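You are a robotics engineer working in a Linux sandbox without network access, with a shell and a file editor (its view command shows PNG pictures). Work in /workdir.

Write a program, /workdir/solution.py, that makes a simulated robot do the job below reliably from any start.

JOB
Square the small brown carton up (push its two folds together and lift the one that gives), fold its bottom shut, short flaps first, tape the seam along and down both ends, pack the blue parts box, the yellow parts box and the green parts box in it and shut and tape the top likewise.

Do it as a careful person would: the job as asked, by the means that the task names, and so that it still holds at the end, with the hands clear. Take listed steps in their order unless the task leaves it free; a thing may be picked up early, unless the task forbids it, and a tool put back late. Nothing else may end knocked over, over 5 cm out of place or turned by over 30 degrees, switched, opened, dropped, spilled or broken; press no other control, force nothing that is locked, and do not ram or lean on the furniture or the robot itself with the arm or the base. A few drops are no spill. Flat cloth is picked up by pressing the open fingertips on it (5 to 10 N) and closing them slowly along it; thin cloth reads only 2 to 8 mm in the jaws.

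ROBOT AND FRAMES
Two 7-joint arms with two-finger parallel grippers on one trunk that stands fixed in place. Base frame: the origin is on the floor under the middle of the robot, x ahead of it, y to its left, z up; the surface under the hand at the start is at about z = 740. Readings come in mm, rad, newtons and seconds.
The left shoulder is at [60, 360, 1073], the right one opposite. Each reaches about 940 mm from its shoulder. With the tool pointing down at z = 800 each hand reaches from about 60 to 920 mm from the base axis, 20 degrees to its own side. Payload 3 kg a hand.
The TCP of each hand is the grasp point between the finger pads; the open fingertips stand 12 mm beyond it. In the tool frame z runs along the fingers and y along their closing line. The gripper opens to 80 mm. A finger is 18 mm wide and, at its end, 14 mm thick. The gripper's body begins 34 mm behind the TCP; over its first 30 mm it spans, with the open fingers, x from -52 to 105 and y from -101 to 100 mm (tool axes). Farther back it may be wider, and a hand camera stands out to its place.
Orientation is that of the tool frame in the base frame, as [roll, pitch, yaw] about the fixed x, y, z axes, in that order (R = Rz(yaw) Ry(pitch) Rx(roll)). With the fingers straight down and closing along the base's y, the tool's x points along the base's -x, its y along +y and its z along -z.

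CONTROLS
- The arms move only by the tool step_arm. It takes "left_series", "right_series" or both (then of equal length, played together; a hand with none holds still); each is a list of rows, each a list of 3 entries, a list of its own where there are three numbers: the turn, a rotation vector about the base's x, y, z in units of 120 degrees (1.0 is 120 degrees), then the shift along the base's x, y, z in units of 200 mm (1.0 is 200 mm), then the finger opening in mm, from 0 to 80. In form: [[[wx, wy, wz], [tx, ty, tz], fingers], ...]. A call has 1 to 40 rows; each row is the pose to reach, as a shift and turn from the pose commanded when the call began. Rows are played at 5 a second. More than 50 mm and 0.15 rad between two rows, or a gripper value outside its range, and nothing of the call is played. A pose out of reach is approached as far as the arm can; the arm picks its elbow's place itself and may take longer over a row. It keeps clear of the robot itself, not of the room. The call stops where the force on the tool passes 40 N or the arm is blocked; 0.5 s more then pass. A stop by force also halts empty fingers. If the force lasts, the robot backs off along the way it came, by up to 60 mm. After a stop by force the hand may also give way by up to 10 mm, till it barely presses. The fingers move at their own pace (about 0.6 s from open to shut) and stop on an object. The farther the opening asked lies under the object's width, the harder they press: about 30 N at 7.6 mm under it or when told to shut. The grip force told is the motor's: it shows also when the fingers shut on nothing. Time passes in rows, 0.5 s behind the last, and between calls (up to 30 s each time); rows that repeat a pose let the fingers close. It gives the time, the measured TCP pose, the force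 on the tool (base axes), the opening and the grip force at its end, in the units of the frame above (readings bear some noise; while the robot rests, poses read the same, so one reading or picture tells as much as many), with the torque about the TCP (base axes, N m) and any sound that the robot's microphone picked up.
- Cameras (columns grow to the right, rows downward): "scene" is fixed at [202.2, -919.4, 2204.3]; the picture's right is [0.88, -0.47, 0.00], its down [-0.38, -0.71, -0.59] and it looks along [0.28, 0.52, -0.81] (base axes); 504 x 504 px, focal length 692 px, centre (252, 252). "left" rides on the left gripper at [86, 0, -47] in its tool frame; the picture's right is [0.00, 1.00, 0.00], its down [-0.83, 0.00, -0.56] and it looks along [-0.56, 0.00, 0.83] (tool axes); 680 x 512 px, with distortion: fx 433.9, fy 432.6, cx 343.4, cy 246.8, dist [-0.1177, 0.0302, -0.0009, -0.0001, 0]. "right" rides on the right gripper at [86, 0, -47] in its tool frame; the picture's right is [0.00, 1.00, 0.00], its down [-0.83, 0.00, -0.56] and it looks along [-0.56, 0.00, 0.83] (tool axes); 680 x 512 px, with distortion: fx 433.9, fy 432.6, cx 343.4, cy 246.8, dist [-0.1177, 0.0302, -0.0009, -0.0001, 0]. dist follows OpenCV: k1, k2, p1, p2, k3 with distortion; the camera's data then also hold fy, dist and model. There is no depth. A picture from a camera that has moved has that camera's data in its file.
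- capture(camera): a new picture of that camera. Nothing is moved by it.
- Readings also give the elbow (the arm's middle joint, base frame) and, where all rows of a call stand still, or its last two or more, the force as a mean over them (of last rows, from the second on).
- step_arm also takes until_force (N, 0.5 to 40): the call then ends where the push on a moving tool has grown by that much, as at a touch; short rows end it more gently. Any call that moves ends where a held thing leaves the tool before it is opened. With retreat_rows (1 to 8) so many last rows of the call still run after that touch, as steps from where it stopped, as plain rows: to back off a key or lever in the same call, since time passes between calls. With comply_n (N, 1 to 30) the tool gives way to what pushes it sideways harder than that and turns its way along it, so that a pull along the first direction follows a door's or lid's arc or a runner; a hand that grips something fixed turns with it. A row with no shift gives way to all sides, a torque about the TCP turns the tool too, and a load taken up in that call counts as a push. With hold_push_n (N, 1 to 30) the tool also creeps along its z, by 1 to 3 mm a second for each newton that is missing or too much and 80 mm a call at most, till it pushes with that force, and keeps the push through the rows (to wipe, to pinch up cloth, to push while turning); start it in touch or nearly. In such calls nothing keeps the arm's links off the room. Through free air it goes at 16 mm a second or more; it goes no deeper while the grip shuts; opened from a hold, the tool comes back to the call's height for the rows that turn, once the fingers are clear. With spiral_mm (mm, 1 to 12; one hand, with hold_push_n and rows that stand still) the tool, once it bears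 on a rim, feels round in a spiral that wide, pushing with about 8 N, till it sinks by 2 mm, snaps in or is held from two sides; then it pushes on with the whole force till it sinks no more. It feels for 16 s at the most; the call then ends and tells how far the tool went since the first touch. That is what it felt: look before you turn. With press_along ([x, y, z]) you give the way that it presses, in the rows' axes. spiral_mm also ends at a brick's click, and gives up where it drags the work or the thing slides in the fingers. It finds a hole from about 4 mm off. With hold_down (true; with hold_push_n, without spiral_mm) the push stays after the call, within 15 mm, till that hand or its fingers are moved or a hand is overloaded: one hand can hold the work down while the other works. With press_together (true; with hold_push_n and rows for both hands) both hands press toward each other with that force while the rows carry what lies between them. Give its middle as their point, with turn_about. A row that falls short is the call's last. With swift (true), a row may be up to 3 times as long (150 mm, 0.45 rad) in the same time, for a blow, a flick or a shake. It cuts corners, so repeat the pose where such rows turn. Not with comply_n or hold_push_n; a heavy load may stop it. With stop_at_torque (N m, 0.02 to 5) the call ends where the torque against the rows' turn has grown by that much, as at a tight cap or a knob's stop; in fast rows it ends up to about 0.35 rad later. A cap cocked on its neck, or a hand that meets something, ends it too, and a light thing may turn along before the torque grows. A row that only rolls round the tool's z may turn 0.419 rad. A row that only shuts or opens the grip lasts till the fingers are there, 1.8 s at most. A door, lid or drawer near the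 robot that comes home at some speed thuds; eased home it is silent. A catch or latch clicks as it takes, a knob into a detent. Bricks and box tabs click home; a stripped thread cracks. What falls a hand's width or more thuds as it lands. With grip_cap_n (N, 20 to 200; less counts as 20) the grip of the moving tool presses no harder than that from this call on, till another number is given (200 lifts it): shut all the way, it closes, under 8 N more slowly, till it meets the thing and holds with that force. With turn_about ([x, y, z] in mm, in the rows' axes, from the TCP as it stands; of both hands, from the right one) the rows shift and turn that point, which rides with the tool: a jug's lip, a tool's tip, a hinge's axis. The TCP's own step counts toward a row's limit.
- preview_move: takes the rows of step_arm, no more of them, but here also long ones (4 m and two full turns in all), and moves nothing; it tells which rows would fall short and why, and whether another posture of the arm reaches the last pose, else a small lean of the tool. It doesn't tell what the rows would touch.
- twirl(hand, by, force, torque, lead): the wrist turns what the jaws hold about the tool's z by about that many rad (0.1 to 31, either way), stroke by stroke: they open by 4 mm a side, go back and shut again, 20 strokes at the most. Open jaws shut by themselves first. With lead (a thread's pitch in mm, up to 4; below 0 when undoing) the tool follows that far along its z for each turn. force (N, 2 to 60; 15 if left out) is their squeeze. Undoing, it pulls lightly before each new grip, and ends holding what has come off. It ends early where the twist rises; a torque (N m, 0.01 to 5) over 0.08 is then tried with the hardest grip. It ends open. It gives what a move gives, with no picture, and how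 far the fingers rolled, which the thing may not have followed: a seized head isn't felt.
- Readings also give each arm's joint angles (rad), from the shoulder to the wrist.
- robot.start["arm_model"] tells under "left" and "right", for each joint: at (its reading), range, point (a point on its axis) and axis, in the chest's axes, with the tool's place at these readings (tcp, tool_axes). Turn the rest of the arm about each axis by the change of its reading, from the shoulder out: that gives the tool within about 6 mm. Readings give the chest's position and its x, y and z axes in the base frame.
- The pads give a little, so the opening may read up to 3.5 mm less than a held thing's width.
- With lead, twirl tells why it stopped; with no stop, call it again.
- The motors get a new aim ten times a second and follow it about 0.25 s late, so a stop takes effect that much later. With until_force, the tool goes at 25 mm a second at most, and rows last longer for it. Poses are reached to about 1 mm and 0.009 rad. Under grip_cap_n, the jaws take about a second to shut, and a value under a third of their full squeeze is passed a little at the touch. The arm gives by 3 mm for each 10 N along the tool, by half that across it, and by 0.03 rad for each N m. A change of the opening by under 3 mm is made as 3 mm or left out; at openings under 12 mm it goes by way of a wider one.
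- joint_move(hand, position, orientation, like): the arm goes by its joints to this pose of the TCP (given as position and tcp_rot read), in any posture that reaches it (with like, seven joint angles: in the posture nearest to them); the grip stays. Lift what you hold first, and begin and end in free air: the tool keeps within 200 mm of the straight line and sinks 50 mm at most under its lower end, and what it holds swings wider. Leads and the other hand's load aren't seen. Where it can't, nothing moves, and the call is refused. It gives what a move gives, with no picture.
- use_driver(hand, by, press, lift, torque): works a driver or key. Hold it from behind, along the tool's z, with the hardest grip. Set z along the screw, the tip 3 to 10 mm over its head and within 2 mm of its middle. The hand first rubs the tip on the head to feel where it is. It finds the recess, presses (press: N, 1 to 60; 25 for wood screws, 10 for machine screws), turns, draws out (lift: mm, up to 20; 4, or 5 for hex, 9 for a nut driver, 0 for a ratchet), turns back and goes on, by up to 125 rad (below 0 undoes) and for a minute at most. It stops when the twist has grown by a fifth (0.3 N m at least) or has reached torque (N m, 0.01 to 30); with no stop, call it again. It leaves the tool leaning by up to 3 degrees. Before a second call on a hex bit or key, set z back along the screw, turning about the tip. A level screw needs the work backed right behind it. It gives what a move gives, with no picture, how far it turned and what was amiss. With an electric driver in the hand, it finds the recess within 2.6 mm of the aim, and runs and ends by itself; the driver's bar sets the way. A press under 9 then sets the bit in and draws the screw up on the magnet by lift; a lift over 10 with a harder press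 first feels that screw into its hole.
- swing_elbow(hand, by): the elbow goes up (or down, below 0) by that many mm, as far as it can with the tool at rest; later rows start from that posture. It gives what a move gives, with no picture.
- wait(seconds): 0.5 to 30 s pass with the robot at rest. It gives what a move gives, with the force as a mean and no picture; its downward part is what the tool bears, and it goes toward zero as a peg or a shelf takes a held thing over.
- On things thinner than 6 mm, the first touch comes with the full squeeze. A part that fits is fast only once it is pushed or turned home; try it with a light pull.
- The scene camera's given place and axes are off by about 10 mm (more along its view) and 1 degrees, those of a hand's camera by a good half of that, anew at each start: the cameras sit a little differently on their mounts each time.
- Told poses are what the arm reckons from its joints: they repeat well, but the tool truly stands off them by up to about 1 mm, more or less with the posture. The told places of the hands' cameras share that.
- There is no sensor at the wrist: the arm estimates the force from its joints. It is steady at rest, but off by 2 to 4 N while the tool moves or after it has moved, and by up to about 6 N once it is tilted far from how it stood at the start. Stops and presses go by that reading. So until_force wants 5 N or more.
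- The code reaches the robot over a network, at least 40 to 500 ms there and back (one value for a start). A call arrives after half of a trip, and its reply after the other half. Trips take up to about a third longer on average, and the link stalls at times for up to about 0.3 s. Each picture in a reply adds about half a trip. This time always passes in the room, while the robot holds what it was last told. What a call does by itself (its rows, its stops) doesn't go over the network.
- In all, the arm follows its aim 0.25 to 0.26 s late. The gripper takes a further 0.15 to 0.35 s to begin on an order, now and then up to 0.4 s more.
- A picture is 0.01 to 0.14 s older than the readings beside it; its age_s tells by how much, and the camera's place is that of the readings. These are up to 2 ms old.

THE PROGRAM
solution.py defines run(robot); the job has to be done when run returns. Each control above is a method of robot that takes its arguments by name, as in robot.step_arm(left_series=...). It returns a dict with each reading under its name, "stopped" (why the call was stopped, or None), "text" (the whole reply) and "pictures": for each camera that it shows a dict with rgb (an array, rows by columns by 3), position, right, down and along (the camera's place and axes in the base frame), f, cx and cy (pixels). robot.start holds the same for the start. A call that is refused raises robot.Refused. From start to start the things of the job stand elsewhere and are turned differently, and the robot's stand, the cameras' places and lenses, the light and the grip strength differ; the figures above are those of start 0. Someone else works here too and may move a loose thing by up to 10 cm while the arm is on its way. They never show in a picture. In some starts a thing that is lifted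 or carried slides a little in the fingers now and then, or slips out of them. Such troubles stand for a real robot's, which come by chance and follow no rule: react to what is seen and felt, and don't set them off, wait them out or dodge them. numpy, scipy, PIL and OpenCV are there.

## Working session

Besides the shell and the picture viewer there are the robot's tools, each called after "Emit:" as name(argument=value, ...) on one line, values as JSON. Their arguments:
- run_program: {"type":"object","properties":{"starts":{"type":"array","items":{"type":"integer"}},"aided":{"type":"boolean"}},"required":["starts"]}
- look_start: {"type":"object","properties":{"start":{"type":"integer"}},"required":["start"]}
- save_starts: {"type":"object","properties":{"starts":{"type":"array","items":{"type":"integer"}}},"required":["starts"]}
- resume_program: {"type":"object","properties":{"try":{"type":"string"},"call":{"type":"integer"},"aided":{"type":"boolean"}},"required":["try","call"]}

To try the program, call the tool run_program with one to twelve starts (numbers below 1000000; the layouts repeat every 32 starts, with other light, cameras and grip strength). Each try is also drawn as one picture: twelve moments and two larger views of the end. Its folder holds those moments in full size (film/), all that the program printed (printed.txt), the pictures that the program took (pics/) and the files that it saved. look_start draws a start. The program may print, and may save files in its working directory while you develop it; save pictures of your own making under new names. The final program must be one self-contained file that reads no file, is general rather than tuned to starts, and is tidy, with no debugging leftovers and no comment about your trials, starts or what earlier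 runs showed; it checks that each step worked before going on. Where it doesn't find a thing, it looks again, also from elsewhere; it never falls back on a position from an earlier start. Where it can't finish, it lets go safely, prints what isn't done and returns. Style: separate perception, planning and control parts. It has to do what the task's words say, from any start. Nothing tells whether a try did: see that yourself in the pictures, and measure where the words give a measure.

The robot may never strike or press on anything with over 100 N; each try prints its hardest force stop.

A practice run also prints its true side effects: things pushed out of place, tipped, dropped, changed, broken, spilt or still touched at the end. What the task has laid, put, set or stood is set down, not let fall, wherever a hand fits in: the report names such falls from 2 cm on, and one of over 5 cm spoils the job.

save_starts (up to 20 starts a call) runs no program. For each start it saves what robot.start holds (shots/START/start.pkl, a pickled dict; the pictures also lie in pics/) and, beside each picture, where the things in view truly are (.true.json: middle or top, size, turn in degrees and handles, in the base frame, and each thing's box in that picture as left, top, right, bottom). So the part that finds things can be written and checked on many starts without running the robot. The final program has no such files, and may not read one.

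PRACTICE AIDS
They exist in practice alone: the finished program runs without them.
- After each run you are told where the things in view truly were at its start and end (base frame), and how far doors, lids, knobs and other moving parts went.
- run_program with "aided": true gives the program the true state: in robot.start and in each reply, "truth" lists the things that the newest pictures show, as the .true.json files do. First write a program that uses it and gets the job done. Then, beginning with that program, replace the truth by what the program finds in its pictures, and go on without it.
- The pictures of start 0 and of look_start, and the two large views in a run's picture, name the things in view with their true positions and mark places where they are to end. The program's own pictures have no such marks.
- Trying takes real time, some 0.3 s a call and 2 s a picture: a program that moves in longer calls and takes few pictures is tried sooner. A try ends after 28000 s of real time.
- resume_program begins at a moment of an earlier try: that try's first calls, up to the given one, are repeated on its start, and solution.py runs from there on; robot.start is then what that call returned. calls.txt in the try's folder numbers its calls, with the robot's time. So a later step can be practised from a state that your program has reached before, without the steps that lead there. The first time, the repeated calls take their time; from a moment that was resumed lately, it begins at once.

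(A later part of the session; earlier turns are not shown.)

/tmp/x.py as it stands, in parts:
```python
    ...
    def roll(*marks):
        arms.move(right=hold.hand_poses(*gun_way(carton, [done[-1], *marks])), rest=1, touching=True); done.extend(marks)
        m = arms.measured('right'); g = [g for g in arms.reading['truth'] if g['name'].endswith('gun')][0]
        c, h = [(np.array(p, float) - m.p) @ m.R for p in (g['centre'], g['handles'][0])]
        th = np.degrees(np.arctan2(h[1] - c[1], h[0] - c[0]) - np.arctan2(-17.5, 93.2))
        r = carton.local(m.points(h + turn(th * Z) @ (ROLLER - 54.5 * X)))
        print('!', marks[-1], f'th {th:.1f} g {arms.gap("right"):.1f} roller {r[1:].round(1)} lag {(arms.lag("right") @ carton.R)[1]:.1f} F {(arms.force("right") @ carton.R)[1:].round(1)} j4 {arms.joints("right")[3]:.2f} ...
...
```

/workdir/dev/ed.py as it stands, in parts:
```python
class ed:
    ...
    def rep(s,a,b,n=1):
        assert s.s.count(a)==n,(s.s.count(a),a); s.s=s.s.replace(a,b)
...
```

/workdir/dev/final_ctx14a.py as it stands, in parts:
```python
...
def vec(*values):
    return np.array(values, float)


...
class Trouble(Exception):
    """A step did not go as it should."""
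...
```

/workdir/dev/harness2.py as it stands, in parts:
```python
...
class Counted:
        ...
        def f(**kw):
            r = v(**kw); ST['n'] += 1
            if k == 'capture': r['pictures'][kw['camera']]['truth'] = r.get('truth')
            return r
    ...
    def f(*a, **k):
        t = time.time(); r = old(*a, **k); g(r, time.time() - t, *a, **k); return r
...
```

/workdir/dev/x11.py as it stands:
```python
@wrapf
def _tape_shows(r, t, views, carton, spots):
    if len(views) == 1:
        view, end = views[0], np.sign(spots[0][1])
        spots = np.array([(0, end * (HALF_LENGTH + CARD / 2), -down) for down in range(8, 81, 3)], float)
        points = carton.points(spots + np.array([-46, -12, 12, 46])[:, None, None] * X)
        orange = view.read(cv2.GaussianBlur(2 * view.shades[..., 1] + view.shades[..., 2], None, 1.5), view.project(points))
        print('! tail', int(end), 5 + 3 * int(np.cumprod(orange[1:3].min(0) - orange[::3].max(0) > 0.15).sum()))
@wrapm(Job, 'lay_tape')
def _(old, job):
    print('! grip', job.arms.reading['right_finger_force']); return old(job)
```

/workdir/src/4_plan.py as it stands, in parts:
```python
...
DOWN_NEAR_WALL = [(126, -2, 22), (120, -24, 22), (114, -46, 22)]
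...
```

```bash
cd /workdir; for r in runs/097_start{138,146,217,224} runs/094_start232 runs/07[0-9]_start1[0-9]*; do [ -f $r/log.txt ] && { echo $r $(grep -h '^! grip' $r/log.txt | head -1); grep -h ' roll:' $r/log.txt | sed -E 's/.*roll:([0-9]+).*lag(\[[^]]*\]).*F(\[[^]]*\]) g([0-9.]+)(.*)/\4/' | tr '\n' ' '; echo; }; done | cut -c1-200 | head -70
```

```text
runs/097_start138 ! grip 43.9
23.0 23.0 22.0 22.0 22.0 22.0 22.0 22.0 22.0 23.0 24.5 22.0 22.0 22.0 22.8 24.5 22.0 
runs/097_start146 ! grip 44.5
22.8 23.3 21.8 21.8 21.8 21.8 21.8 21.8 21.8 22.8 24.2 21.8 21.8 21.8 21.8 22.1 22.1 22.1 
runs/097_start217 ! grip 19.3
23.4 24.8 22.1 22.1 22.1 22.1 24.1 26.1 23.8 23.4 25.4 22.1 22.1 22.1 22.1 23.8 26.1 23.8 
runs/097_start224 ! grip 20.9
23.8 25.3 22.0 22.0 22.0 22.2 23.8 25.8 22.0 23.8 25.5 22.0 22.0 22.0 22.2 23.8 25.8 22.0 23.6 25.1 22.0 22.0 22.0 22.2 23.9 25.8 22.0 23.8 25.1 22.0 22.0 22.0 22.4 23.9 26.0 22.0 
runs/094_start232
22.1 22.4 21.8 21.8 21.8 21.8 22.4 23.2 22.1 
runs/070_start103
22.0 22.2 22.0 22.0 22.0 22.0 22.7 22.0 22.0 23.1 22.0 22.0 22.0 22.0 22.9 22.0 
runs/070_start107
21.8 22.2 21.8 21.8 21.8 21.8 22.2 22.2 22.2 21.8 22.9 21.8 21.8 21.8 21.8 21.8 22.6 22.2 
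runs/070_start110
22.0 22.0 22.0 22.0 22.0 22.0 22.0 22.0 22.0 22.0 22.7 22.0 22.0 22.0 22.0 22.1 23.0 22.0 
runs/070_start115
21.9 22.2 21.9 21.9 21.9 21.9 22.5 23.4 22.2 21.9 22.8 21.9 21.9 21.9 21.9 22.5 23.4 22.2 
runs/070_start120
22.1 22.6 22.1 21.8 21.8 21.8 22.9 23.9 23.1 22.1 22.9 22.1 21.8 21.8 22.1 23.1 24.2 22.6 
runs/070_start123
21.8 22.6 21.8 21.8 21.8 22.2 22.6 23.3 22.6 21.8 22.6 21.8 21.8 21.8 22.6 23.3 22.6 
runs/071_start123

runs/072_start123

runs/073_start128

runs/073_start129

runs/073_start131

runs/073_start134

runs/073_start138

runs/073_start140

runs/073_start143

runs/073_start145

runs/073_start146
21.8 21.8 21.8 21.8 21.8 21.8 21.8 21.8 21.8 21.8 22.6 21.8 21.8 21.8 21.8 22.1 22.1 21.8 
runs/073_start148

runs/073_start150

runs/073_start151
22.1 22.7 22.1 21.9 22.2 22.9 23.7 22.1 22.2 23.4 21.9 21.9 22.1 22.6 23.4 22.1 
runs/074_start128
22.0 22.0 22.0 22.0 22.0 22.0 22.0 22.0 22.0 22.0 22.9 22.0 22.0 22.0 22.0 22.9 22.0 
runs/074_start129
21.8 22.3 21.8 21.8 21.8 21.8 22.5 23.1 22.0 21.8 23.0 21.8 21.8 21.8 22.3 23.1 22.0 
runs/074_start131
22.0 22.0 22.0 22.0 22.0 22.0 22.0 22.0 22.0 22.0 22.8 22.0 22.0 22.0 22.0 22.0 22.8 22.0 
runs/074_start134
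21.9 22.0 21.9 21.9 21.9 21.9 21.9 21.9 21.9 21.9 22.9 21.9 21.9 21.9 21.9 22.0 22.4 22.1 
runs/074_start138
22.0 22.0 22.0 22.0 22.0 22.0 22.0 22.0 22.0 22.0 22.5 22.0 22.0 22.0 22.0 22.0 23.0 22.0 
runs/074_start140
22.1 23.0 22.1 22.1 22.1 22.1 23.0 24.0 22.1 22.2 23.4 22.1 21.9 22.1 22.6 23.7 22.1 
runs/074_start143
21.9 22.2 21.9 21.9 21.9 21.9 22.4 23.2 22.0 21.9 22.8 21.9 21.9 21.9 22.4 23.4 22.0 
runs/074_start145
22.0 22.8 22.0 22.0 22.0 22.0 22.8 23.6 22.4 22.0 23.2 22.0 22.0 22.0 22.0 22.8 23.6 22.4 
runs/076_start120
22.1 22.6 22.1 22.1 21.8 21.8 23.1 24.2 23.1 22.1 23.1 22.1 22.1 21.8 22.1 22.9 23.9 23.1 
runs/076_start123
21.8 22.6 21.8 21.8 21.8 21.8 22.6 23.3 22.2 22.2 22.9 21.8 21.8 21.8 21.8 22.2 23.3 22.2 
```

```bash
cd /workdir; cat > /tmp/e.py <<'EOF'
import sys; sys.path.insert(0, 'dev')
from ed import ed
with ed('4_plan') as f:
    f.rep("DOWN_NEAR_WALL = [(126, -2, 22), (120, -24, 22), (114, -46, 22)]", "DOWN_NEAR_WALL = [(130, -4, 22), (127, -30, 22), (123, -54, 22)]")
    f.rep('''def gun_way(carton, marks):''', '''def near_wall_marks(pried):
    """The marks down the near wall, made up for the roller's drop where the handle has pried the jaws open so far."""
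    return DOWN_NEAR_WALL + np.clip(pried, 0, 1.8) * vec(-6, 13, 0)


def gun_way(carton, marks):''')
with ed('5_job') as f:
    f.rep('''            raise Trouble('the tape gun does not sit right in the fingers')
''', '''            raise Trouble('the tape gun does not sit right in the fingers')
        gap = arms.gap('right')
''')
    f.rep("        roll(*DOWN_NEAR_WALL[1:])\n", "        roll(*near_wall_marks(arms.gap('right') - gap))\n")
EOF
python3 /tmp/e.py; EXTRA=dev/x11.py PAT=4 dev/mk.sh; grep -n "def gun_way" -A10 src/4_plan.py
```

```text
260:def gun_way(carton, marks):
261-    """The right hand's poses that take the gun's roller through these marks."""
262-    spots = [vec(*marks[0])]
263-    for a, b in zip(np.array(marks, float), np.array(marks[1:], float)):
264-        step = 4 if max(a[1], b[1]) < 10 else 7
265-        count = int(np.ceil(max(np.linalg.norm(b[:2] - a[:2]) / step, abs(b[2] - a[2]) / 4)))
266-        spots += list(np.linspace(a, b, count + 1)[1:])
267-    return [carton.pose((0, along, up), 0, 90, -90 - slope, by=ROLLER) for along, up, slope in spots]
268-
269-
270-CLAMP_DEPTH, CLAMP_LEAN, CLAMP_SQUEEZE = 75.0, 78.0, 9.0
```

Emit:
run_program(starts=[224,217,146,120], aided=true)

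```text
start 224: the program ran to its end; ended at 905 s after 395 calls; force stops 0; side effects: none; picture: runs/099_start224/film.png
truly, at the start (base frame, mm): small brown carton middle [730.0, -100.0, 742.0], turned -90.0 degrees; blue parts box middle [637.0, 227.0, 760.0], turned 119.0 degrees; small brown carton inside top [685.0, -100.0, 828.0], turned -90.0 degrees; yellow parts box middle [662.0, 92.0, 760.0], turned 39.0 degrees; green parts box middle [856.0, 103.0, 760.0], turned -52.0 degrees; small brown carton front bottom flap middle [636.0, -100.0, 742.0], turned to 0.0 degrees (shut 90.0, open 0.0); small brown carton left bottom flap middle [640.0, -65.0, 749.0], turned to 0.0 degrees (shut 90.0, open 0.0); small brown carton back bottom flap middle [636.0, -270.0, 752.0], turned to 0.0 degrees (shut 90.0, open 0.0); small brown carton right bottom flap middle [640.0, -305.0, 745.0], turned to -0.0 degrees (shut 90.0, open 0.0); small brown carton left wall middle [730.0, -65.0, 749.0], turned to 2.0 degrees (shut 90.0, open 0.0); small brown carton back wall middle [730.0, -270.0, 752.0], turned to 178.0 degrees (shut 90.0, open 0.0); red button middle [640.0, 380.0, 746.0], turned -90.0 degrees; small brown carton right wall middle [730.0, -305.0, 745.0], turned to 2.0 degrees (shut 90.0, open 0.0); blue upper shell middle [760.0, 360.0, 750.0], turned 5.0 degrees; cream shaft socket middle [633.0, 459.0, 750.0], turned -80.0 degrees; small brown carton left top flap middle [820.0, -65.0, 749.0], turned to 0.0 degrees (shut 90.0, open 0.0)
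truly, at the end (base frame, mm): small brown carton middle [656.0, -298.0, 792.0], turned 169.0 degrees; red button middle [640.0, 380.0, 746.0], turned -90.0 degrees; cream shaft socket middle [633.0, 459.0, 750.0], turned -80.0 degrees; yellow lock block middle [620.0, 555.0, 748.0], turned -70.0 degrees; blue upper shell middle [760.0, 360.0, 750.0], turned 5.0 degrees; small brown carton front top flap middle [664.0, -256.0, 843.0], turned to 90.2 degrees (shut 90.0, open 0.0)
truly, parts that move: small brown carton front bottom flap turns from 90 (shut) to 0 (open) degrees: 0 at the start, -5 to 90.3 on the way, 90 at the end; small brown carton left bottom flap turns from 90 (shut) to 0 (open) degrees: 0 at the start, 0 to 117 on the way, 89.7 at the end; small brown carton back bottom flap turns from 90 (shut) to 0 (open) degrees: 0 at the start, -2.9 to 90.3 on the way, 90 at the end; small brown carton right bottom flap turns from 90 (shut) to 0 (open) degrees: -0 at the start, -0.1 to 118.8 on the way, 89.7 at the end; small brown carton left wall turns from 90 (shut) to 0 (open) degrees: 2 at the start, 2 to 90.2 on the way, 89.3 at the end; small brown carton back wall turns from 90 (shut) to 0 (open) degrees: 178 at the start, 89.8 to 178 on the way, 90.7 at the end; small brown carton right wall turns from 90 (shut) to 0 (open) degrees: 2 at the start, 2 to 90.2 on the way, 89.3 at the end; small brown carton left top flap turns from 90 (shut) to 0 (open) degrees: 0 at the start, -0.9 to 117.3 on the way, 90 at the end
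[30] ! moved yellow [662.  92. 760.] -> [809. 258. 760.] tilt 0 in liftbox
[138] ! grip 20.8
[173] ! tail -1 53
[176] ! tail 1 56
[204] ! moved blue p [637. 227. 760.] -> [715.  41. 760.] tilt 0 in liftbox
[251] ! moved yellow [809. 258. 760.] -> [681.  -6. 760.] tilt 0 in liftbox
[356] ! grip 20.8
[391] ! tail -1 80
[394] ! tail 1 80
[395] Done.

start 217: the program ran to its end; ended at 869 s after 380 calls; force stops 0; side effects: none; picture: runs/099_start217/film.png
truly, at the start (base frame, mm): small brown carton middle [725.0, -290.0, 742.0], turned -89.0 degrees; blue parts box middle [604.0, 9.0, 760.0], turned 96.0 degrees; small brown carton inside top [680.0, -291.0, 828.0], turned -89.0 degrees; yellow parts box middle [695.0, 5.0, 760.0], turned -69.0 degrees; green parts box middle [788.0, 98.0, 760.0], turned 93.0 degrees; small brown carton left bottom flap middle [634.0, -257.0, 749.0], turned to 0.0 degrees (shut 90.0, open 0.0); small brown carton front bottom flap middle [631.0, -292.0, 742.0], turned to 0.0 degrees (shut 90.0, open 0.0); small brown carton left wall middle [724.0, -255.0, 749.0], turned to 2.0 degrees (shut 90.0, open 0.0); small brown carton back bottom flap middle [635.0, -462.0, 752.0], turned to 0.0 degrees (shut 90.0, open 0.0); red button middle [640.0, 230.0, 746.0], turned -90.0 degrees; small brown carton right bottom flap middle [639.0, -497.0, 745.0], turned to -0.0 degrees (shut 90.0, open 0.0); small brown carton back wall middle [729.0, -460.0, 752.0], turned to 178.0 degrees (shut 90.0, open 0.0); blue upper shell middle [760.0, 210.0, 750.0], turned 5.0 degrees; cream shaft socket middle [633.0, 309.0, 750.0], turned -80.0 degrees; white catch middle [699.0, 315.0, 745.0], turned -105.0 degrees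; small brown carton left top flap middle [814.0, -253.0, 749.0], turned to 0.0 degrees (shut 90.0, open 0.0)
truly, at the end (base frame, mm): small brown carton middle [656.0, -311.0, 792.0], turned 173.0 degrees; yellow lock block middle [620.0, 405.0, 748.0], turned -70.0 degrees; cream shaft socket middle [633.0, 309.0, 750.0], turned -80.0 degrees; red button middle [640.0, 230.0, 746.0], turned -90.0 degrees; white catch middle [699.0, 315.0, 745.0], turned -105.0 degrees; small brown carton front top flap middle [661.0, -268.0, 843.0], turned to 90.2 degrees (shut 90.0, open 0.0); small brown carton right top flap middle [587.0, -215.0, 839.0], turned to 90.0 degrees (shut 90.0, open 0.0)
truly, parts that move: small brown carton left bottom flap turns from 90 (shut) to 0 (open) degrees: 0 at the start, 0 to 116.7 on the way, 89.7 at the end; small brown carton front bottom flap turns from 90 (shut) to 0 (open) degrees: 0 at the start, -5.3 to 90.3 on the way, 90 at the end; small brown carton left wall turns from 90 (shut) to 0 (open) degrees: 2 at the start, 2 to 89.9 on the way, 89.3 at the end; small brown carton back bottom flap turns from 90 (shut) to 0 (open) degrees: 0 at the start, -2.9 to 90.3 on the way, 90 at the end; small brown carton right bottom flap turns from 90 (shut) to 0 (open) degrees: -0 at the start, -0.4 to 117.8 on the way, 89.7 at the end; small brown carton back wall turns from 90 (shut) to 0 (open) degrees: 178 at the start, 90.1 to 178 on the way, 90.7 at the end; small brown carton left top flap turns from 90 (shut) to 0 (open) degrees: 0 at the start, -0.1 to 118.2 on the way, 90 at the end; small brown carton right wall turns from 90 (shut) to 0 (open) degrees: 2 at the start, 2 to 89.9 on the way, 89.3 at the end
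[30] ! moved blue p [604.   9. 760.] -> [643. 126. 760.] tilt 0 in liftbox
[41] ! moved yellow [695.   5. 760.] -> [654.  30. 760.] tilt 0 in liftbox
[148] ! grip 20.5
[182] ! tail -1 53
[185] ! tail 1 53
[341] ! grip 19.8
[376] ! tail -1 80
[379] ! tail 1 80
[380] Done.

start 146: the program ran to its end; ended at 917 s after 401 calls; force stops 0; side effects: none; picture: runs/099_start146/film.png
truly, at the start (base frame, mm): small brown carton middle [730.0, -150.0, 742.0], turned -90.0 degrees; blue parts box middle [618.0, 146.0, 760.0], turned 138.0 degrees; small brown carton inside top [685.0, -150.0, 828.0], turned -90.0 degrees; yellow parts box middle [731.0, 130.0, 760.0], turned 78.0 degrees; green parts box middle [855.0, 68.0, 760.0], turned -126.0 degrees; red button middle [640.0, 330.0, 746.0], turned -90.0 degrees; small brown carton back bottom flap middle [636.0, -320.0, 752.0], turned to 0.0 degrees (shut 90.0, open 0.0); small brown carton front bottom flap middle [636.0, -150.0, 742.0], turned to 0.0 degrees (shut 90.0, open 0.0); small brown carton left bottom flap middle [640.0, -115.0, 749.0], turned to 0.0 degrees (shut 90.0, open 0.0); cream shaft socket middle [633.0, 408.0, 750.0], turned -80.0 degrees; small brown carton right bottom flap middle [640.0, -355.0, 745.0], turned to -0.0 degrees (shut 90.0, open 0.0); blue upper shell middle [760.0, 310.0, 750.0], turned 5.0 degrees; small brown carton back wall middle [730.0, -320.0, 752.0], turned to 178.0 degrees (shut 90.0, open 0.0); white catch middle [699.0, 415.0, 745.0], turned -105.0 degrees; small brown carton left wall middle [730.0, -115.0, 749.0], turned to 2.0 degrees (shut 90.0, open 0.0); small brown carton right wall middle [730.0, -355.0, 745.0], turned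 to 2.0 degrees (shut 90.0, open 0.0)
truly, at the end (base frame, mm): small brown carton middle [666.0, -314.0, 792.0], turned 174.0 degrees; cream shaft socket middle [633.0, 408.0, 750.0], turned -80.0 degrees; red button middle [640.0, 330.0, 746.0], turned -90.0 degrees; yellow lock block middle [620.0, 505.0, 748.0], turned -70.0 degrees; white catch middle [699.0, 415.0, 745.0], turned -105.0 degrees; small brown carton front top flap middle [670.0, -271.0, 843.0], turned to 90.2 degrees (shut 90.0, open 0.0); blue upper shell middle [760.0, 310.0, 750.0], turned 5.0 degrees; small brown carton right top flap middle [595.0, -219.0, 839.0], turned to 90.0 degrees (shut 90.0, open 0.0)
truly, parts that move: small brown carton back bottom flap turns from 90 (shut) to 0 (open) degrees: 0 at the start, -3 to 90.3 on the way, 90 at the end; small brown carton front bottom flap turns from 90 (shut) to 0 (open) degrees: 0 at the start, -4.7 to 90.3 on the way, 90 at the end; small brown carton left bottom flap turns from 90 (shut) to 0 (open) degrees: 0 at the start, 0 to 117.3 on the way, 89.7 at the end; small brown carton right bottom flap turns from 90 (shut) to 0 (open) degrees: -0 at the start, -0 to 118.1 on the way, 89.7 at the end; small brown carton back wall turns from 90 (shut) to 0 (open) degrees: 178 at the start, 90 to 178 on the way, 90.8 at the end; small brown carton left wall turns from 90 (shut) to 0 (open) degrees: 2 at the start, 2 to 90 on the way, 89.2 at the end; small brown carton right wall turns from 90 (shut) to 0 (open) degrees: 2 at the start, 2 to 90 on the way, 89.2 at the end; small brown carton left top flap turns from 90 (shut) to 0 (open) degrees: 0 at the start, -0.5 to 119.7 on the way, 90 at the end
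[125] ! grip 44.1
[160] ! tail -1 53
[163] ! tail 1 53
[224] ! moved yellow [731. 130. 760.] -> [669. 114. 760.] tilt 0 in liftbox
[257] ! slip at [array([725., -24., 999.])] [('pack', 2152)] 
[257] Trouble in pack: the held thing has slipped out.
[362] ! grip 44.4
[397] ! tail -1 80
[400] ! tail 1 80
[401] Done.

start 120: the program ran to its end; ended at 1068 s after 425 calls; force stops 0; side effects: none; picture: runs/099_start120/film.png
truly, at the start (base frame, mm): small brown carton middle [730.0, -200.0, 742.0], turned -90.0 degrees; blue parts box middle [640.0, 136.0, 760.0], turned -1.0 degrees; small brown carton inside top [685.0, -200.0, 828.0], turned -90.0 degrees; yellow parts box middle [739.0, -2.0, 760.0], turned -27.0 degrees; green parts box middle [879.0, 79.0, 760.0], turned -4.0 degrees; red button middle [640.0, 280.0, 746.0], turned -90.0 degrees; cream shaft socket middle [633.0, 359.0, 750.0], turned -80.0 degrees; blue upper shell middle [760.0, 260.0, 750.0], turned 5.0 degrees; white catch middle [699.0, 365.0, 745.0], turned -105.0 degrees; yellow lock block middle [620.0, 455.0, 748.0], turned -70.0 degrees; steel spring middle [695.0, 445.0, 744.0], turned -90.0 degrees; small brown carton back bottom flap middle [636.0, -370.0, 752.0], turned to 0.0 degrees (shut 90.0, open 0.0); small brown carton front bottom flap middle [636.0, -200.0, 742.0], turned to 0.0 degrees (shut 90.0, open 0.0); small brown carton right bottom flap middle [640.0, -405.0, 745.0], turned to -0.0 degrees (shut 90.0, open 0.0); small brown carton left bottom flap middle [640.0, -165.0, 749.0], turned to 0.0 degrees (shut 90.0, open 0.0); small brown carton back wall middle [730.0, -370.0, 752.0], turned to 178.0 degrees (shut 90.0, open 0.0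)
truly, at the end (base frame, mm): small brown carton middle [654.0, -300.0, 792.0], turned 169.0 degrees; cream shaft socket middle [633.0, 359.0, 750.0], turned -80.0 degrees; yellow lock block middle [620.0, 455.0, 748.0], turned -70.0 degrees; red button middle [640.0, 280.0, 746.0], turned -90.0 degrees; white catch middle [699.0, 365.0, 745.0], turned -105.0 degrees; small brown carton front top flap middle [662.0, -257.0, 843.0], turned to 90.2 degrees (shut 90.0, open 0.0); red tape gun middle [739.0, -566.0, 769.0], turned 20.0 degrees; blue upper shell middle [760.0, 260.0, 750.0], turned 5.0 degrees
truly, parts that move: small brown carton back bottom flap turns from 90 (shut) to 0 (open) degrees: 0 at the start, -2.9 to 90.3 on the way, 90 at the end; small brown carton front bottom flap turns from 90 (shut) to 0 (open) degrees: 0 at the start, -4.2 to 90.3 on the way, 90 at the end; small brown carton right bottom flap turns from 90 (shut) to 0 (open) degrees: -0 at the start, -0 to 120 on the way, 89.7 at the end; small brown carton left bottom flap turns from 90 (shut) to 0 (open) degrees: 0 at the start, 0 to 117 on the way, 89.7 at the end; small brown carton back wall turns from 90 (shut) to 0 (open) degrees: 178 at the start, 88.4 to 178 on the way, 90.8 at the end; small brown carton left wall turns from 90 (shut) to 0 (open) degrees: 2 at the start, 2 to 91.6 on the way, 89.2 at the end; small brown carton right wall turns from 90 (shut) to 0 (open) degrees: 2 at the start, 2 to 91.6 on the way, 89.2 at the end; small brown carton back top flap turns from 90 (shut) to 0 (open) degrees: 0 at the start, -0.3 to 90.3 on the way, 90.3 at the end
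[31] ! moved yellow [739.  -2. 760.] -> [801. 174. 760.] tilt 0 in liftbox
[59] Trouble in square_up: the carton has moved.
[178] ! grip 23.0
[212] ! tail -1 56
[215] ! tail 1 53
[268] ! moved yellow [801. 174. 760.] -> [633. 150. 760.] tilt 0 in liftbox
[303] ! moved green  [773.  77. 760.] -> [680.  -6. 760.] tilt 0 in liftbox
[386] ! grip 23.6
[420] ! tail -1 80
[423] ! tail 1 80
[425] Done.
```

```bash
cd /workdir; python3 dev/final.py; cp solution.py dev/final_ctx15a.py; cp -r src dev/src_ctx15a
```

```text
unused []
2178 lines; {120: 0, 130: 0, 140: 0}
```

Emit:
run_program(starts=[231,233,234,235,236,237,238,239])

```text
start 231: the program ran to its end; ended at 929 s after 421 calls; force stops 0; side effects: none; picture: runs/100_start231/film.png
truly, at the start (base frame, mm): small brown carton middle [730.0, -200.0, 742.0], turned -90.0 degrees; blue parts box middle [643.0, 27.0, 760.0], turned 81.0 degrees; small brown carton inside top [685.0, -200.0, 828.0], turned -90.0 degrees; yellow parts box middle [758.0, 112.0, 760.0], turned -160.0 degrees; green parts box middle [874.0, -10.0, 760.0], turned -101.0 degrees; red button middle [640.0, 280.0, 746.0], turned -90.0 degrees; small brown carton front bottom flap middle [636.0, -200.0, 742.0], turned to 0.0 degrees (shut 90.0, open 0.0); small brown carton left bottom flap middle [640.0, -165.0, 749.0], turned to 0.0 degrees (shut 90.0, open 0.0); small brown carton back bottom flap middle [636.0, -370.0, 752.0], turned to 0.0 degrees (shut 90.0, open 0.0); cream shaft socket middle [633.0, 358.0, 750.0], turned -80.0 degrees; blue upper shell middle [760.0, 260.0, 750.0], turned 5.0 degrees; small brown carton right bottom flap middle [640.0, -405.0, 745.0], turned to -0.0 degrees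 (shut 90.0, open 0.0); white catch middle [699.0, 365.0, 745.0], turned -105.0 degrees; small brown carton left wall middle [730.0, -165.0, 749.0], turned to 2.0 degrees (shut 90.0, open 0.0); small brown carton back wall middle [730.0, -370.0, 752.0], turned to 178.0 degrees (shut 90.0, open 0.0); yellow lock block middle [620.0, 455.0, 748.0], turned -70.0 degrees
truly, at the end (base frame, mm): small brown carton middle [656.0, -300.0, 792.0], turned 170.0 degrees; cream shaft socket middle [633.0, 358.0, 750.0], turned -80.0 degrees; red button middle [640.0, 280.0, 746.0], turned -90.0 degrees; white catch middle [699.0, 365.0, 745.0], turned -105.0 degrees; small brown carton front top flap middle [663.0, -257.0, 843.0], turned to 90.2 degrees (shut 90.0, open 0.0); blue upper shell middle [760.0, 260.0, 750.0], turned 5.0 degrees
truly, parts that move: small brown carton front bottom flap turns from 90 (shut) to 0 (open) degrees: 0 at the start, -4.1 to 90.3 on the way, 90 at the end; small brown carton left bottom flap turns from 90 (shut) to 0 (open) degrees: 0 at the start, 0 to 116.4 on the way, 89.7 at the end; small brown carton back bottom flap turns from 90 (shut) to 0 (open) degrees: 0 at the start, -3 to 90.3 on the way, 90 at the end; small brown carton right bottom flap turns from 90 (shut) to 0 (open) degrees: -0 at the start, -0.1 to 119.8 on the way, 89.7 at the end; small brown carton left wall turns from 90 (shut) to 0 (open) degrees: 2 at the start, 2 to 89.8 on the way, 89.3 at the end; small brown carton back wall turns from 90 (shut) to 0 (open) degrees: 178 at the start, 90.2 to 178 on the way, 90.7 at the end; small brown carton right wall turns from 90 (shut) to 0 (open) degrees: 2 at the start, 2 to 89.8 on the way, 89.3 at the end;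 small brown carton back top flap turns from 90 (shut) to 0 (open) degrees: 0 at the start, -0.4 to 90.3 on the way, 90.3 at the end
Trouble in square_up: the held thing has slipped out.
Done.

start 233: the program ran to its end; ended at 1156 s after 496 calls; force stops 0; side effects: none; picture: runs/100_start233/film.png
truly, at the start (base frame, mm): small brown carton middle [676.0, -310.0, 742.0], turned -79.0 degrees; blue parts box middle [655.0, -23.0, 760.0], turned 90.0 degrees; small brown carton inside top [633.0, -319.0, 828.0], turned -79.0 degrees; yellow parts box middle [851.0, -108.0, 760.0], turned -15.0 degrees; green parts box middle [750.0, 11.0, 760.0], turned -120.0 degrees; red button middle [640.0, 180.0, 746.0], turned -90.0 degrees; blue upper shell middle [760.0, 160.0, 750.0], turned 5.0 degrees; small brown carton left bottom flap middle [581.0, -294.0, 749.0], turned to 0.0 degrees (shut 90.0, open 0.0); small brown carton front bottom flap middle [584.0, -329.0, 742.0], turned to 0.0 degrees (shut 90.0, open 0.0); cream shaft socket middle [633.0, 259.0, 750.0], turned -80.0 degrees; white catch middle [699.0, 265.0, 745.0], turned -105.0 degrees; small brown carton back bottom flap middle [618.0, -495.0, 752.0], turned to 0.0 degrees (shut 90.0, open 0.0); small brown carton left wall middle [670.0, -276.0, 749.0], turned to 2.0 degrees (shut 90.0, open 0.0); small brown carton right bottom flap middle [628.0, -529.0, 745.0], turned to -0.0 degrees (shut 90.0, open 0.0); small brown carton back wall middle [710.0, -477.0, 752.0], turned to 178.0 degrees (shut 90.0, open 0.0); steel spring middle [695.0, 345.0, 744.0], turned -90.0 degrees
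truly, at the end (base frame, mm): small brown carton middle [673.0, -300.0, 792.0], turned 170.0 degrees; blue lower shell middle [755.0, 470.0, 752.0], turned -10.0 degrees; small brown carton front top flap middle [680.0, -257.0, 843.0], turned to 90.2 degrees (shut 90.0, open 0.0)
truly, parts that move: small brown carton left bottom flap turns from 90 (shut) to 0 (open) degrees: 0 at the start, 0 to 116.5 on the way, 89.7 at the end; small brown carton front bottom flap turns from 90 (shut) to 0 (open) degrees: 0 at the start, -3.9 to 90.3 on the way, 90 at the end; small brown carton back bottom flap turns from 90 (shut) to 0 (open) degrees: 0 at the start, -3 to 90.3 on the way, 90 at the end; small brown carton left wall turns from 90 (shut) to 0 (open) degrees: 2 at the start, 2 to 90.7 on the way, 89.2 at the end; small brown carton right bottom flap turns from 90 (shut) to 0 (open) degrees: -0 at the start, -0.8 to 119.2 on the way, 89.7 at the end; small brown carton back wall turns from 90 (shut) to 0 (open) degrees: 178 at the start, 89.3 to 178 on the way, 90.8 at the end; small brown carton left top flap turns from 90 (shut) to 0 (open) degrees: 0 at the start, -0.4 to 117.6 on the way, 90 at the end; small brown carton front top flap turns from 90 (shut) to 0 (open) degrees: 0 at the start, -3.7 to 90.3 on the way, 90.2 at the end
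Trouble in pack: the held thing has slipped out.
Trouble in pack: the held thing has slipped out.
Trouble in tape_seam: the held thing has slipped out.
Done.

start 234: the program ran to its end; ended at 946 s after 421 calls; force stops 0; side effects: none; picture: runs/100_start234/film.png
truly, at the start (base frame, mm): small brown carton middle [730.0, -100.0, 742.0], turned -90.0 degrees; blue parts box middle [915.0, 106.0, 760.0], turned 109.0 degrees; small brown carton inside top [685.0, -100.0, 828.0], turned -90.0 degrees; yellow parts box middle [658.0, 217.0, 760.0], turned 137.0 degrees; green parts box middle [815.0, 119.0, 760.0], turned 89.0 degrees; small brown carton back bottom flap middle [636.0, -270.0, 752.0], turned to 0.0 degrees (shut 90.0, open 0.0); small brown carton right bottom flap middle [640.0, -305.0, 745.0], turned to -0.0 degrees (shut 90.0, open 0.0); small brown carton back wall middle [730.0, -270.0, 752.0], turned to 178.0 degrees (shut 90.0, open 0.0); small brown carton front bottom flap middle [636.0, -100.0, 742.0], turned to 0.0 degrees (shut 90.0, open 0.0); red button middle [640.0, 380.0, 746.0], turned -90.0 degrees; small brown carton right wall middle [730.0, -305.0, 745.0], turned to 2.0 degrees (shut 90.0, open 0.0); small brown carton left bottom flap middle [640.0, -65.0, 749.0], turned to 0.0 degrees (shut 90.0, open 0.0); small brown carton left wall middle [730.0, -65.0, 749.0], turned to 2.0 degrees (shut 90.0, open 0.0); cream shaft socket middle [633.0, 459.0, 750.0], turned -80.0 degrees; blue upper shell middle [760.0, 360.0, 750.0], turned 5.0 degrees; small brown carton back top flap middle [824.0, -270.0, 752.0], turned to 0.0 degrees (shut 90.0, open 0.0)
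truly, at the end (base frame, mm): small brown carton middle [650.0, -301.0, 792.0], turned 169.0 degrees; red button middle [640.0, 380.0, 746.0], turned -90.0 degrees; cream shaft socket middle [633.0, 459.0, 750.0], turned -80.0 degrees; yellow lock block middle [620.0, 555.0, 748.0], turned -70.0 degrees; white catch middle [699.0, 465.0, 745.0], turned -105.0 degrees; blue upper shell middle [760.0, 360.0, 750.0], turned 5.0 degrees; small brown carton front top flap middle [658.0, -258.0, 843.0], turned to 90.2 degrees (shut 90.0, open 0.0)
truly, parts that move: small brown carton back bottom flap turns from 90 (shut) to 0 (open) degrees: 0 at the start, -3 to 90.3 on the way, 90 at the end; small brown carton right bottom flap turns from 90 (shut) to 0 (open) degrees: -0 at the start, -0.5 to 116.7 on the way, 89.7 at the end; small brown carton back wall turns from 90 (shut) to 0 (open) degrees: 178 at the start, 90.4 to 178 on the way, 90.7 at the end; small brown carton front bottom flap turns from 90 (shut) to 0 (open) degrees: 0 at the start, -4.9 to 90.3 on the way, 90 at the end; small brown carton right wall turns from 90 (shut) to 0 (open) degrees: 2 at the start, 2 to 89.6 on the way, 89.3 at the end; small brown carton left bottom flap turns from 90 (shut) to 0 (open) degrees: 0 at the start, 0 to 116.5 on the way, 89.7 at the end; small brown carton left wall turns from 90 (shut) to 0 (open) degrees: 2 at the start, 2 to 89.6 on the way, 89.3 at the end; small brown carton back top flap turns from 90 (shut) to 0 (open) degrees: 0 at the start, -0.3 to 90.3 on the way, 90.3 at the end
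Trouble in pack: the held thing has slipped out.
Done.

start 235: the program ran to its end; ended at 880 s after 383 calls; force stops 0; side effects: none; picture: runs/100_start235/film.png
truly, at the start (base frame, mm): small brown carton middle [667.0, -208.0, 742.0], turned -79.0 degrees; blue parts box middle [661.0, 160.0, 760.0], turned -132.0 degrees; small brown carton inside top [623.0, -216.0, 828.0], turned -79.0 degrees; yellow parts box middle [827.0, 99.0, 760.0], turned 93.0 degrees; green parts box middle [716.0, -5.0, 760.0], turned 104.0 degrees; red button middle [640.0, 280.0, 746.0], turned -90.0 degrees; small brown carton left bottom flap middle [572.0, -190.0, 749.0], turned to 0.0 degrees (shut 90.0, open 0.0); small brown carton front bottom flap middle [575.0, -226.0, 742.0], turned to 0.0 degrees (shut 90.0, open 0.0); blue upper shell middle [760.0, 260.0, 750.0], turned 5.0 degrees; cream shaft socket middle [633.0, 359.0, 750.0], turned -80.0 degrees; small brown carton left wall middle [660.0, -174.0, 749.0], turned to 2.0 degrees (shut 90.0, open 0.0); white catch middle [699.0, 365.0, 745.0], turned -105.0 degrees; small brown carton back bottom flap middle [606.0, -393.0, 752.0], turned to 0.0 degrees (shut 90.0, open 0.0); small brown carton right bottom flap middle [617.0, -426.0, 745.0], turned to -0.0 degrees (shut 90.0, open 0.0); small brown carton back wall middle [699.0, -375.0, 752.0], turned to 178.0 degrees (shut 90.0, open 0.0); small brown carton left top flap middle [749.0, -157.0, 749.0], turned to 0.0 degrees (shut 90.0, open 0.0)
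truly, at the end (base frame, mm): small brown carton middle [655.0, -308.0, 792.0], turned 173.0 degrees; cream shaft socket middle [633.0, 359.0, 750.0], turned -80.0 degrees; yellow lock block middle [620.0, 455.0, 748.0], turned -70.0 degrees; red button middle [640.0, 280.0, 746.0], turned -90.0 degrees; white catch middle [699.0, 365.0, 745.0], turned -105.0 degrees; small brown carton front top flap middle [661.0, -265.0, 843.0], turned to 90.2 degrees (shut 90.0, open 0.0); small brown carton right top flap middle [587.0, -211.0, 839.0], turned to 90.0 degrees (shut 90.0, open 0.0); blue upper shell middle [760.0, 260.0, 750.0], turned 5.0 degrees
truly, parts that move: small brown carton left bottom flap turns from 90 (shut) to 0 (open) degrees: 0 at the start, 0 to 115.9 on the way, 89.7 at the end; small brown carton front bottom flap turns from 90 (shut) to 0 (open) degrees: 0 at the start, -5.2 to 90.3 on the way, 90 at the end; small brown carton left wall turns from 90 (shut) to 0 (open) degrees: 2 at the start, 2 to 90.9 on the way, 89.2 at the end; small brown carton back bottom flap turns from 90 (shut) to 0 (open) degrees: 0 at the start, -3 to 90.3 on the way, 90 at the end; small brown carton right bottom flap turns from 90 (shut) to 0 (open) degrees: -0 at the start, -0 to 116.4 on the way, 89.7 at the end; small brown carton back wall turns from 90 (shut) to 0 (open) degrees: 178 at the start, 89.1 to 178 on the way, 90.8 at the end; small brown carton left top flap turns from 90 (shut) to 0 (open) degrees: 0 at the start, 0 to 116.2 on the way, 90 at the end; small brown carton right wall turns from 90 (shut) to 0 (open) degrees: 2 at the start, 2 to 91 on the way, 89.2 at the end
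Done.

start 236: the program ran to its end; ended at 991 s after 421 calls; force stops 0; side effects: none; picture: runs/100_start236/film.png
truly, at the start (base frame, mm): small brown carton middle [730.0, -150.0, 742.0], turned -90.0 degrees; blue parts box middle [630.0, 90.0, 760.0], turned -86.0 degrees; small brown carton inside top [685.0, -150.0, 828.0], turned -90.0 degrees; yellow parts box middle [769.0, 89.0, 760.0], turned -8.0 degrees; green parts box middle [907.0, 146.0, 760.0], turned 83.0 degrees; small brown carton front bottom flap middle [636.0, -150.0, 742.0], turned to 0.0 degrees (shut 90.0, open 0.0); small brown carton back bottom flap middle [636.0, -320.0, 752.0], turned to 0.0 degrees (shut 90.0, open 0.0); small brown carton left bottom flap middle [640.0, -115.0, 749.0], turned to 0.0 degrees (shut 90.0, open 0.0); small brown carton right bottom flap middle [640.0, -355.0, 745.0], turned to -0.0 degrees (shut 90.0, open 0.0); small brown carton back wall middle [730.0, -320.0, 752.0], turned to 178.0 degrees (shut 90.0, open 0.0); small brown carton left wall middle [730.0, -115.0, 749.0], turned to 2.0 degrees (shut 90.0, open 0.0); small brown carton right wall middle [730.0, -355.0, 745.0], turned to 2.0 degrees (shut 90.0, open 0.0); small brown carton front top flap middle [824.0, -150.0, 742.0], turned to 0.0 degrees (shut 90.0, open 0.0); small brown carton left top flap middle [820.0, -115.0, 749.0], turned to 0.0 degrees (shut 90.0, open 0.0); small brown carton back top flap middle [824.0, -320.0, 752.0], turned to 0.0 degrees (shut 90.0, open 0.0); small brown carton right top flap middle [820.0, -355.0, 745.0], turned to -0.0 degrees (shut 90.0, open 0.0)
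truly, at the end (base frame, mm): small brown carton middle [657.0, -298.0, 792.0], turned 169.0 degrees; cream shaft socket middle [633.0, 409.0, 750.0], turned -80.0 degrees; red button middle [640.0, 330.0, 746.0], turned -90.0 degrees; yellow lock block middle [620.0, 505.0, 748.0], turned -70.0 degrees; white catch middle [699.0, 415.0, 745.0], turned -105.0 degrees; blue upper shell middle [760.0, 310.0, 750.0], turned 5.0 degrees; small brown carton front top flap middle [665.0, -256.0, 843.0], turned to 90.2 degrees (shut 90.0, open 0.0)
truly, parts that move: small brown carton front bottom flap turns from 90 (shut) to 0 (open) degrees: 0 at the start, -6.5 to 90.3 on the way, 90 at the end; small brown carton back bottom flap turns from 90 (shut) to 0 (open) degrees: 0 at the start, -3 to 90.3 on the way, 90 at the end; small brown carton left bottom flap turns from 90 (shut) to 0 (open) degrees: 0 at the start, 0 to 116.2 on the way, 89.7 at the end; small brown carton right bottom flap turns from 90 (shut) to 0 (open) degrees: -0 at the start, -0 to 115.7 on the way, 89.7 at the end; small brown carton back wall turns from 90 (shut) to 0 (open) degrees: 178 at the start, 90.2 to 178 on the way, 90.8 at the end; small brown carton left wall turns from 90 (shut) to 0 (open) degrees: 2 at the start, 2 to 89.8 on the way, 89.2 at the end; small brown carton right wall turns from 90 (shut) to 0 (open) degrees: 2 at the start, 2 to 89.8 on the way, 89.2 at the end; small brown carton front top flap turns from 90 (shut) to 0 (open) degrees: 0 at the start, -6.9 to 90.3 on the way, 90.2 at the end
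Trouble in pack: the held thing has slipped out.
Done.

start 237: the program ran to its end; ended at 959 s after 423 calls; force stops 0; side effects: none; picture: runs/100_start237/film.png
truly, at the start (base frame, mm): small brown carton middle [672.0, -248.0, 742.0], turned -88.0 degrees; blue parts box middle [689.0, -22.0, 760.0], turned -152.0 degrees; small brown carton inside top [628.0, -250.0, 828.0], turned -88.0 degrees; yellow parts box middle [906.0, -98.0, 760.0], turned 19.0 degrees; green parts box middle [826.0, 21.0, 760.0], turned -26.0 degrees; small brown carton back bottom flap middle [584.0, -421.0, 752.0], turned to 0.0 degrees (shut 90.0, open 0.0); small brown carton back wall middle [677.0, -418.0, 752.0], turned to 178.0 degrees (shut 90.0, open 0.0); small brown carton front bottom flap middle [579.0, -251.0, 742.0], turned to 0.0 degrees (shut 90.0, open 0.0); small brown carton left bottom flap middle [581.0, -216.0, 749.0], turned to 0.0 degrees (shut 90.0, open 0.0); small brown carton back top flap middle [771.0, -415.0, 752.0], turned to 0.0 degrees (shut 90.0, open 0.0); small brown carton left wall middle [671.0, -213.0, 749.0], turned to 2.0 degrees (shut 90.0, open 0.0); red button middle [640.0, 180.0, 746.0], turned -90.0 degrees; small brown carton front top flap middle [766.0, -245.0, 742.0], turned to 0.0 degrees (shut 90.0, open 0.0); small brown carton left top flap middle [761.0, -210.0, 749.0], turned to 0.0 degrees (shut 90.0, open 0.0)
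truly, at the end (base frame, mm): small brown carton middle [653.0, -296.0, 792.0], turned 168.0 degrees; small brown carton front top flap middle [662.0, -254.0, 843.0], turned to 90.2 degrees (shut 90.0, open 0.0)
truly, parts that move: small brown carton back bottom flap turns from 90 (shut) to 0 (open) degrees: 0 at the start, -2.9 to 90.3 on the way, 90 at the end; small brown carton back wall turns from 90 (shut) to 0 (open) degrees: 178 at the start, 90.2 to 178 on the way, 90.7 at the end; small brown carton front bottom flap turns from 90 (shut) to 0 (open) degrees: 0 at the start, -4.1 to 90.3 on the way, 90 at the end; small brown carton left bottom flap turns from 90 (shut) to 0 (open) degrees: 0 at the start, 0 to 117.7 on the way, 89.7 at the end; small brown carton back top flap turns from 90 (shut) to 0 (open) degrees: 0 at the start, -0.4 to 90.3 on the way, 90.3 at the end; small brown carton left wall turns from 90 (shut) to 0 (open) degrees: 2 at the start, 2 to 89.8 on the way, 89.3 at the end; small brown carton front top flap turns from 90 (shut) to 0 (open) degrees: 0 at the start, -5.6 to 90.3 on the way, 90.2 at the end; small brown carton left top flap turns from 90 (shut) to 0 (open) degrees: 0 at the start, -0.9 to 116.2 on the way, 90 at the end
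Done.

start 238: the program ran to its end; ended at 901 s after 390 calls; force stops 0; side effects: none; picture: runs/100_start238/film.png
truly, at the start (base frame, mm): small brown carton middle [730.0, -250.0, 742.0], turned -90.0 degrees; blue parts box middle [602.0, -6.0, 760.0], turned 40.0 degrees; small brown carton inside top [685.0, -250.0, 828.0], turned -90.0 degrees; yellow parts box middle [735.0, 74.0, 760.0], turned -50.0 degrees; green parts box middle [857.0, -65.0, 760.0], turned 53.0 degrees; red button middle [640.0, 230.0, 746.0], turned -90.0 degrees; small brown carton back bottom flap middle [636.0, -420.0, 752.0], turned to 0.0 degrees (shut 90.0, open 0.0); small brown carton front bottom flap middle [636.0, -250.0, 742.0], turned to 0.0 degrees (shut 90.0, open 0.0); small brown carton right bottom flap middle [640.0, -455.0, 745.0], turned to -0.0 degrees (shut 90.0, open 0.0); small brown carton left bottom flap middle [640.0, -215.0, 749.0], turned to 0.0 degrees (shut 90.0, open 0.0); cream shaft socket middle [633.0, 309.0, 750.0], turned -80.0 degrees; blue upper shell middle [760.0, 210.0, 750.0], turned 5.0 degrees; small brown carton back wall middle [730.0, -420.0, 752.0], turned to 178.0 degrees (shut 90.0, open 0.0); white catch middle [699.0, 315.0, 745.0], turned -105.0 degrees; small brown carton right wall middle [730.0, -455.0, 745.0], turned to 2.0 degrees (shut 90.0, open 0.0); small brown carton left wall middle [730.0, -215.0, 749.0], turned to 2.0 degrees (shut 90.0, open 0.0)
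truly, at the end (base frame, mm): small brown carton middle [657.0, -298.0, 792.0], turned 169.0 degrees; yellow lock block middle [620.0, 405.0, 748.0], turned -70.0 degrees; small brown carton front top flap middle [665.0, -256.0, 843.0], turned to 90.2 degrees (shut 90.0, open 0.0)
truly, parts that move: small brown carton back bottom flap turns from 90 (shut) to 0 (open) degrees: 0 at the start, -3 to 90.3 on the way, 90 at the end; small brown carton front bottom flap turns from 90 (shut) to 0 (open) degrees: 0 at the start, -3.9 to 90.3 on the way, 90 at the end; small brown carton right bottom flap turns from 90 (shut) to 0 (open) degrees: -0 at the start, -0.2 to 118.1 on the way, 89.7 at the end; small brown carton left bottom flap turns from 90 (shut) to 0 (open) degrees: 0 at the start, 0 to 116.9 on the way, 89.7 at the end; small brown carton back wall turns from 90 (shut) to 0 (open) degrees: 178 at the start, 90.1 to 178 on the way, 90.8 at the end; small brown carton right wall turns from 90 (shut) to 0 (open) degrees: 2 at the start, 2 to 89.9 on the way, 89.2 at the end; small brown carton left wall turns from 90 (shut) to 0 (open) degrees: 2 at the start, 2 to 89.9 on the way, 89.2 at the end; small brown carton right top flap turns from 90 (shut) to 0 (open) degrees: -0 at the start, -0 to 118.1 on the way, 90 at the end
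Done.

start 239: the program ran to its end; ended at 877 s after 386 calls; force stops 0; side effects: none; picture: runs/100_start239/film.png
truly, at the start (base frame, mm): small brown carton middle [730.0, -100.0, 742.0], turned -90.0 degrees; blue parts box middle [611.0, 163.0, 760.0], turned 69.0 degrees; small brown carton inside top [685.0, -100.0, 828.0], turned -90.0 degrees; yellow parts box middle [715.0, 101.0, 760.0], turned 91.0 degrees; green parts box middle [885.0, 198.0, 760.0], turned -17.0 degrees; small brown carton back bottom flap middle [636.0, -270.0, 752.0], turned to 0.0 degrees (shut 90.0, open 0.0); small brown carton back wall middle [730.0, -270.0, 752.0], turned to 178.0 degrees (shut 90.0, open 0.0); small brown carton right bottom flap middle [640.0, -305.0, 745.0], turned to -0.0 degrees (shut 90.0, open 0.0); small brown carton front bottom flap middle [636.0, -100.0, 742.0], turned to 0.0 degrees (shut 90.0, open 0.0); small brown carton right wall middle [730.0, -305.0, 745.0], turned to 2.0 degrees (shut 90.0, open 0.0); small brown carton left bottom flap middle [640.0, -65.0, 749.0], turned to 0.0 degrees (shut 90.0, open 0.0); small brown carton left wall middle [730.0, -65.0, 749.0], turned to 2.0 degrees (shut 90.0, open 0.0); small brown carton back top flap middle [824.0, -270.0, 752.0], turned to 0.0 degrees (shut 90.0, open 0.0); small brown carton right top flap middle [820.0, -305.0, 745.0], turned to -0.0 degrees (shut 90.0, open 0.0); red button middle [640.0, 380.0, 746.0], turned -90.0 degrees; small brown carton front top flap middle [824.0, -100.0, 742.0], turned to 0.0 degrees (shut 90.0, open 0.0)
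truly, at the end (base frame, mm): small brown carton middle [658.0, -304.0, 792.0], turned 169.0 degrees; white catch middle [699.0, 465.0, 745.0], turned -105.0 degrees; blue upper shell middle [760.0, 360.0, 750.0], turned 5.0 degrees; small brown carton front top flap middle [666.0, -262.0, 843.0], turned to 90.2 degrees (shut 90.0, open 0.0)
truly, parts that move: small brown carton back bottom flap turns from 90 (shut) to 0 (open) degrees: 0 at the start, -3 to 90.3 on the way, 90 at the end; small brown carton back wall turns from 90 (shut) to 0 (open) degrees: 178 at the start, 90.6 to 178 on the way, 90.8 at the end; small brown carton right bottom flap turns from 90 (shut) to 0 (open) degrees: -0 at the start, -0.4 to 118.3 on the way, 89.7 at the end; small brown carton front bottom flap turns from 90 (shut) to 0 (open) degrees: 0 at the start, -4.3 to 90.3 on the way, 90 at the end; small brown carton right wall turns from 90 (shut) to 0 (open) degrees: 2 at the start, 2 to 89.4 on the way, 89.2 at the end; small brown carton left bottom flap turns from 90 (shut) to 0 (open) degrees: 0 at the start, 0 to 118 on the way, 89.7 at the end; small brown carton left wall turns from 90 (shut) to 0 (open) degrees: 2 at the start, 2 to 89.4 on the way, 89.2 at the end; small brown carton back top flap turns from 90 (shut) to 0 (open) degrees: 0 at the start, -0.4 to 90.3 on the way, 90.3 at the end
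Done.
```

```bash
cd /workdir; cat dev/sheet.py; python3 dev/sheet.py 100 0.27
```

```text
# usage: sheet.py runprefix [scale]  -> /tmp/m.png : per try: bottom seam, tails, contents, top seam, tails
import sys,glob,json,cv2,numpy as np
sc=float(sys.argv[2]) if len(sys.argv)>2 else .3; W,H=int(680*sc),int(512*sc); rows=[]
for d in sorted(glob.glob(f'/workdir/runs/{sys.argv[1]}*')):
    P=[]
    for f in sorted(glob.glob(d+'/pics/*_right.png')):
        try: j=json.load(open(f[:-4]+'.json'))
        except Exception: continue
        P.append((f,np.array(j['position']),np.array(j['along'])))
    far=[i for i,(f,p,a) in enumerate(P) if p[0]>800 and abs(p[1]+240)<70 and a[0]<-.4 and abs(a[1])<.3 and p[2]<1060 and i+1<len(P) and P[i+1][2][0]>.7]
    pick=[]
    for k,i in enumerate(far):
        if k==len(far)-1:
            ins=[n for n in range(i) if abs(P[n][2][2])>.9 and abs(P[n][1][0]-670)<50 and abs(P[n][1][1]+225)<60 and 1030<P[n][1][2]<1160]
            pick+=ins[-1:]
        pick+=[i-1,i,i+1]
    ims=[]
    for i in pick[-7:]:
        im=cv2.resize(cv2.imread(P[i][0]),(W,H),interpolation=cv2.INTER_AREA); cv2.putText(im,d.split('start')[-1]+' '+P[i][0].split('/')[-1][:3],(3,12),0,.42,(0,255,255),1); ims.append(im)
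    rows.append(np.hstack(ims+[np.zeros((H,W,3),np.uint8)]*(7-len(ims))))
    if len(pick)!=7: print(d,len(pick))
cv2.imwrite('/tmp/m.png',np.vstack(rows))
```

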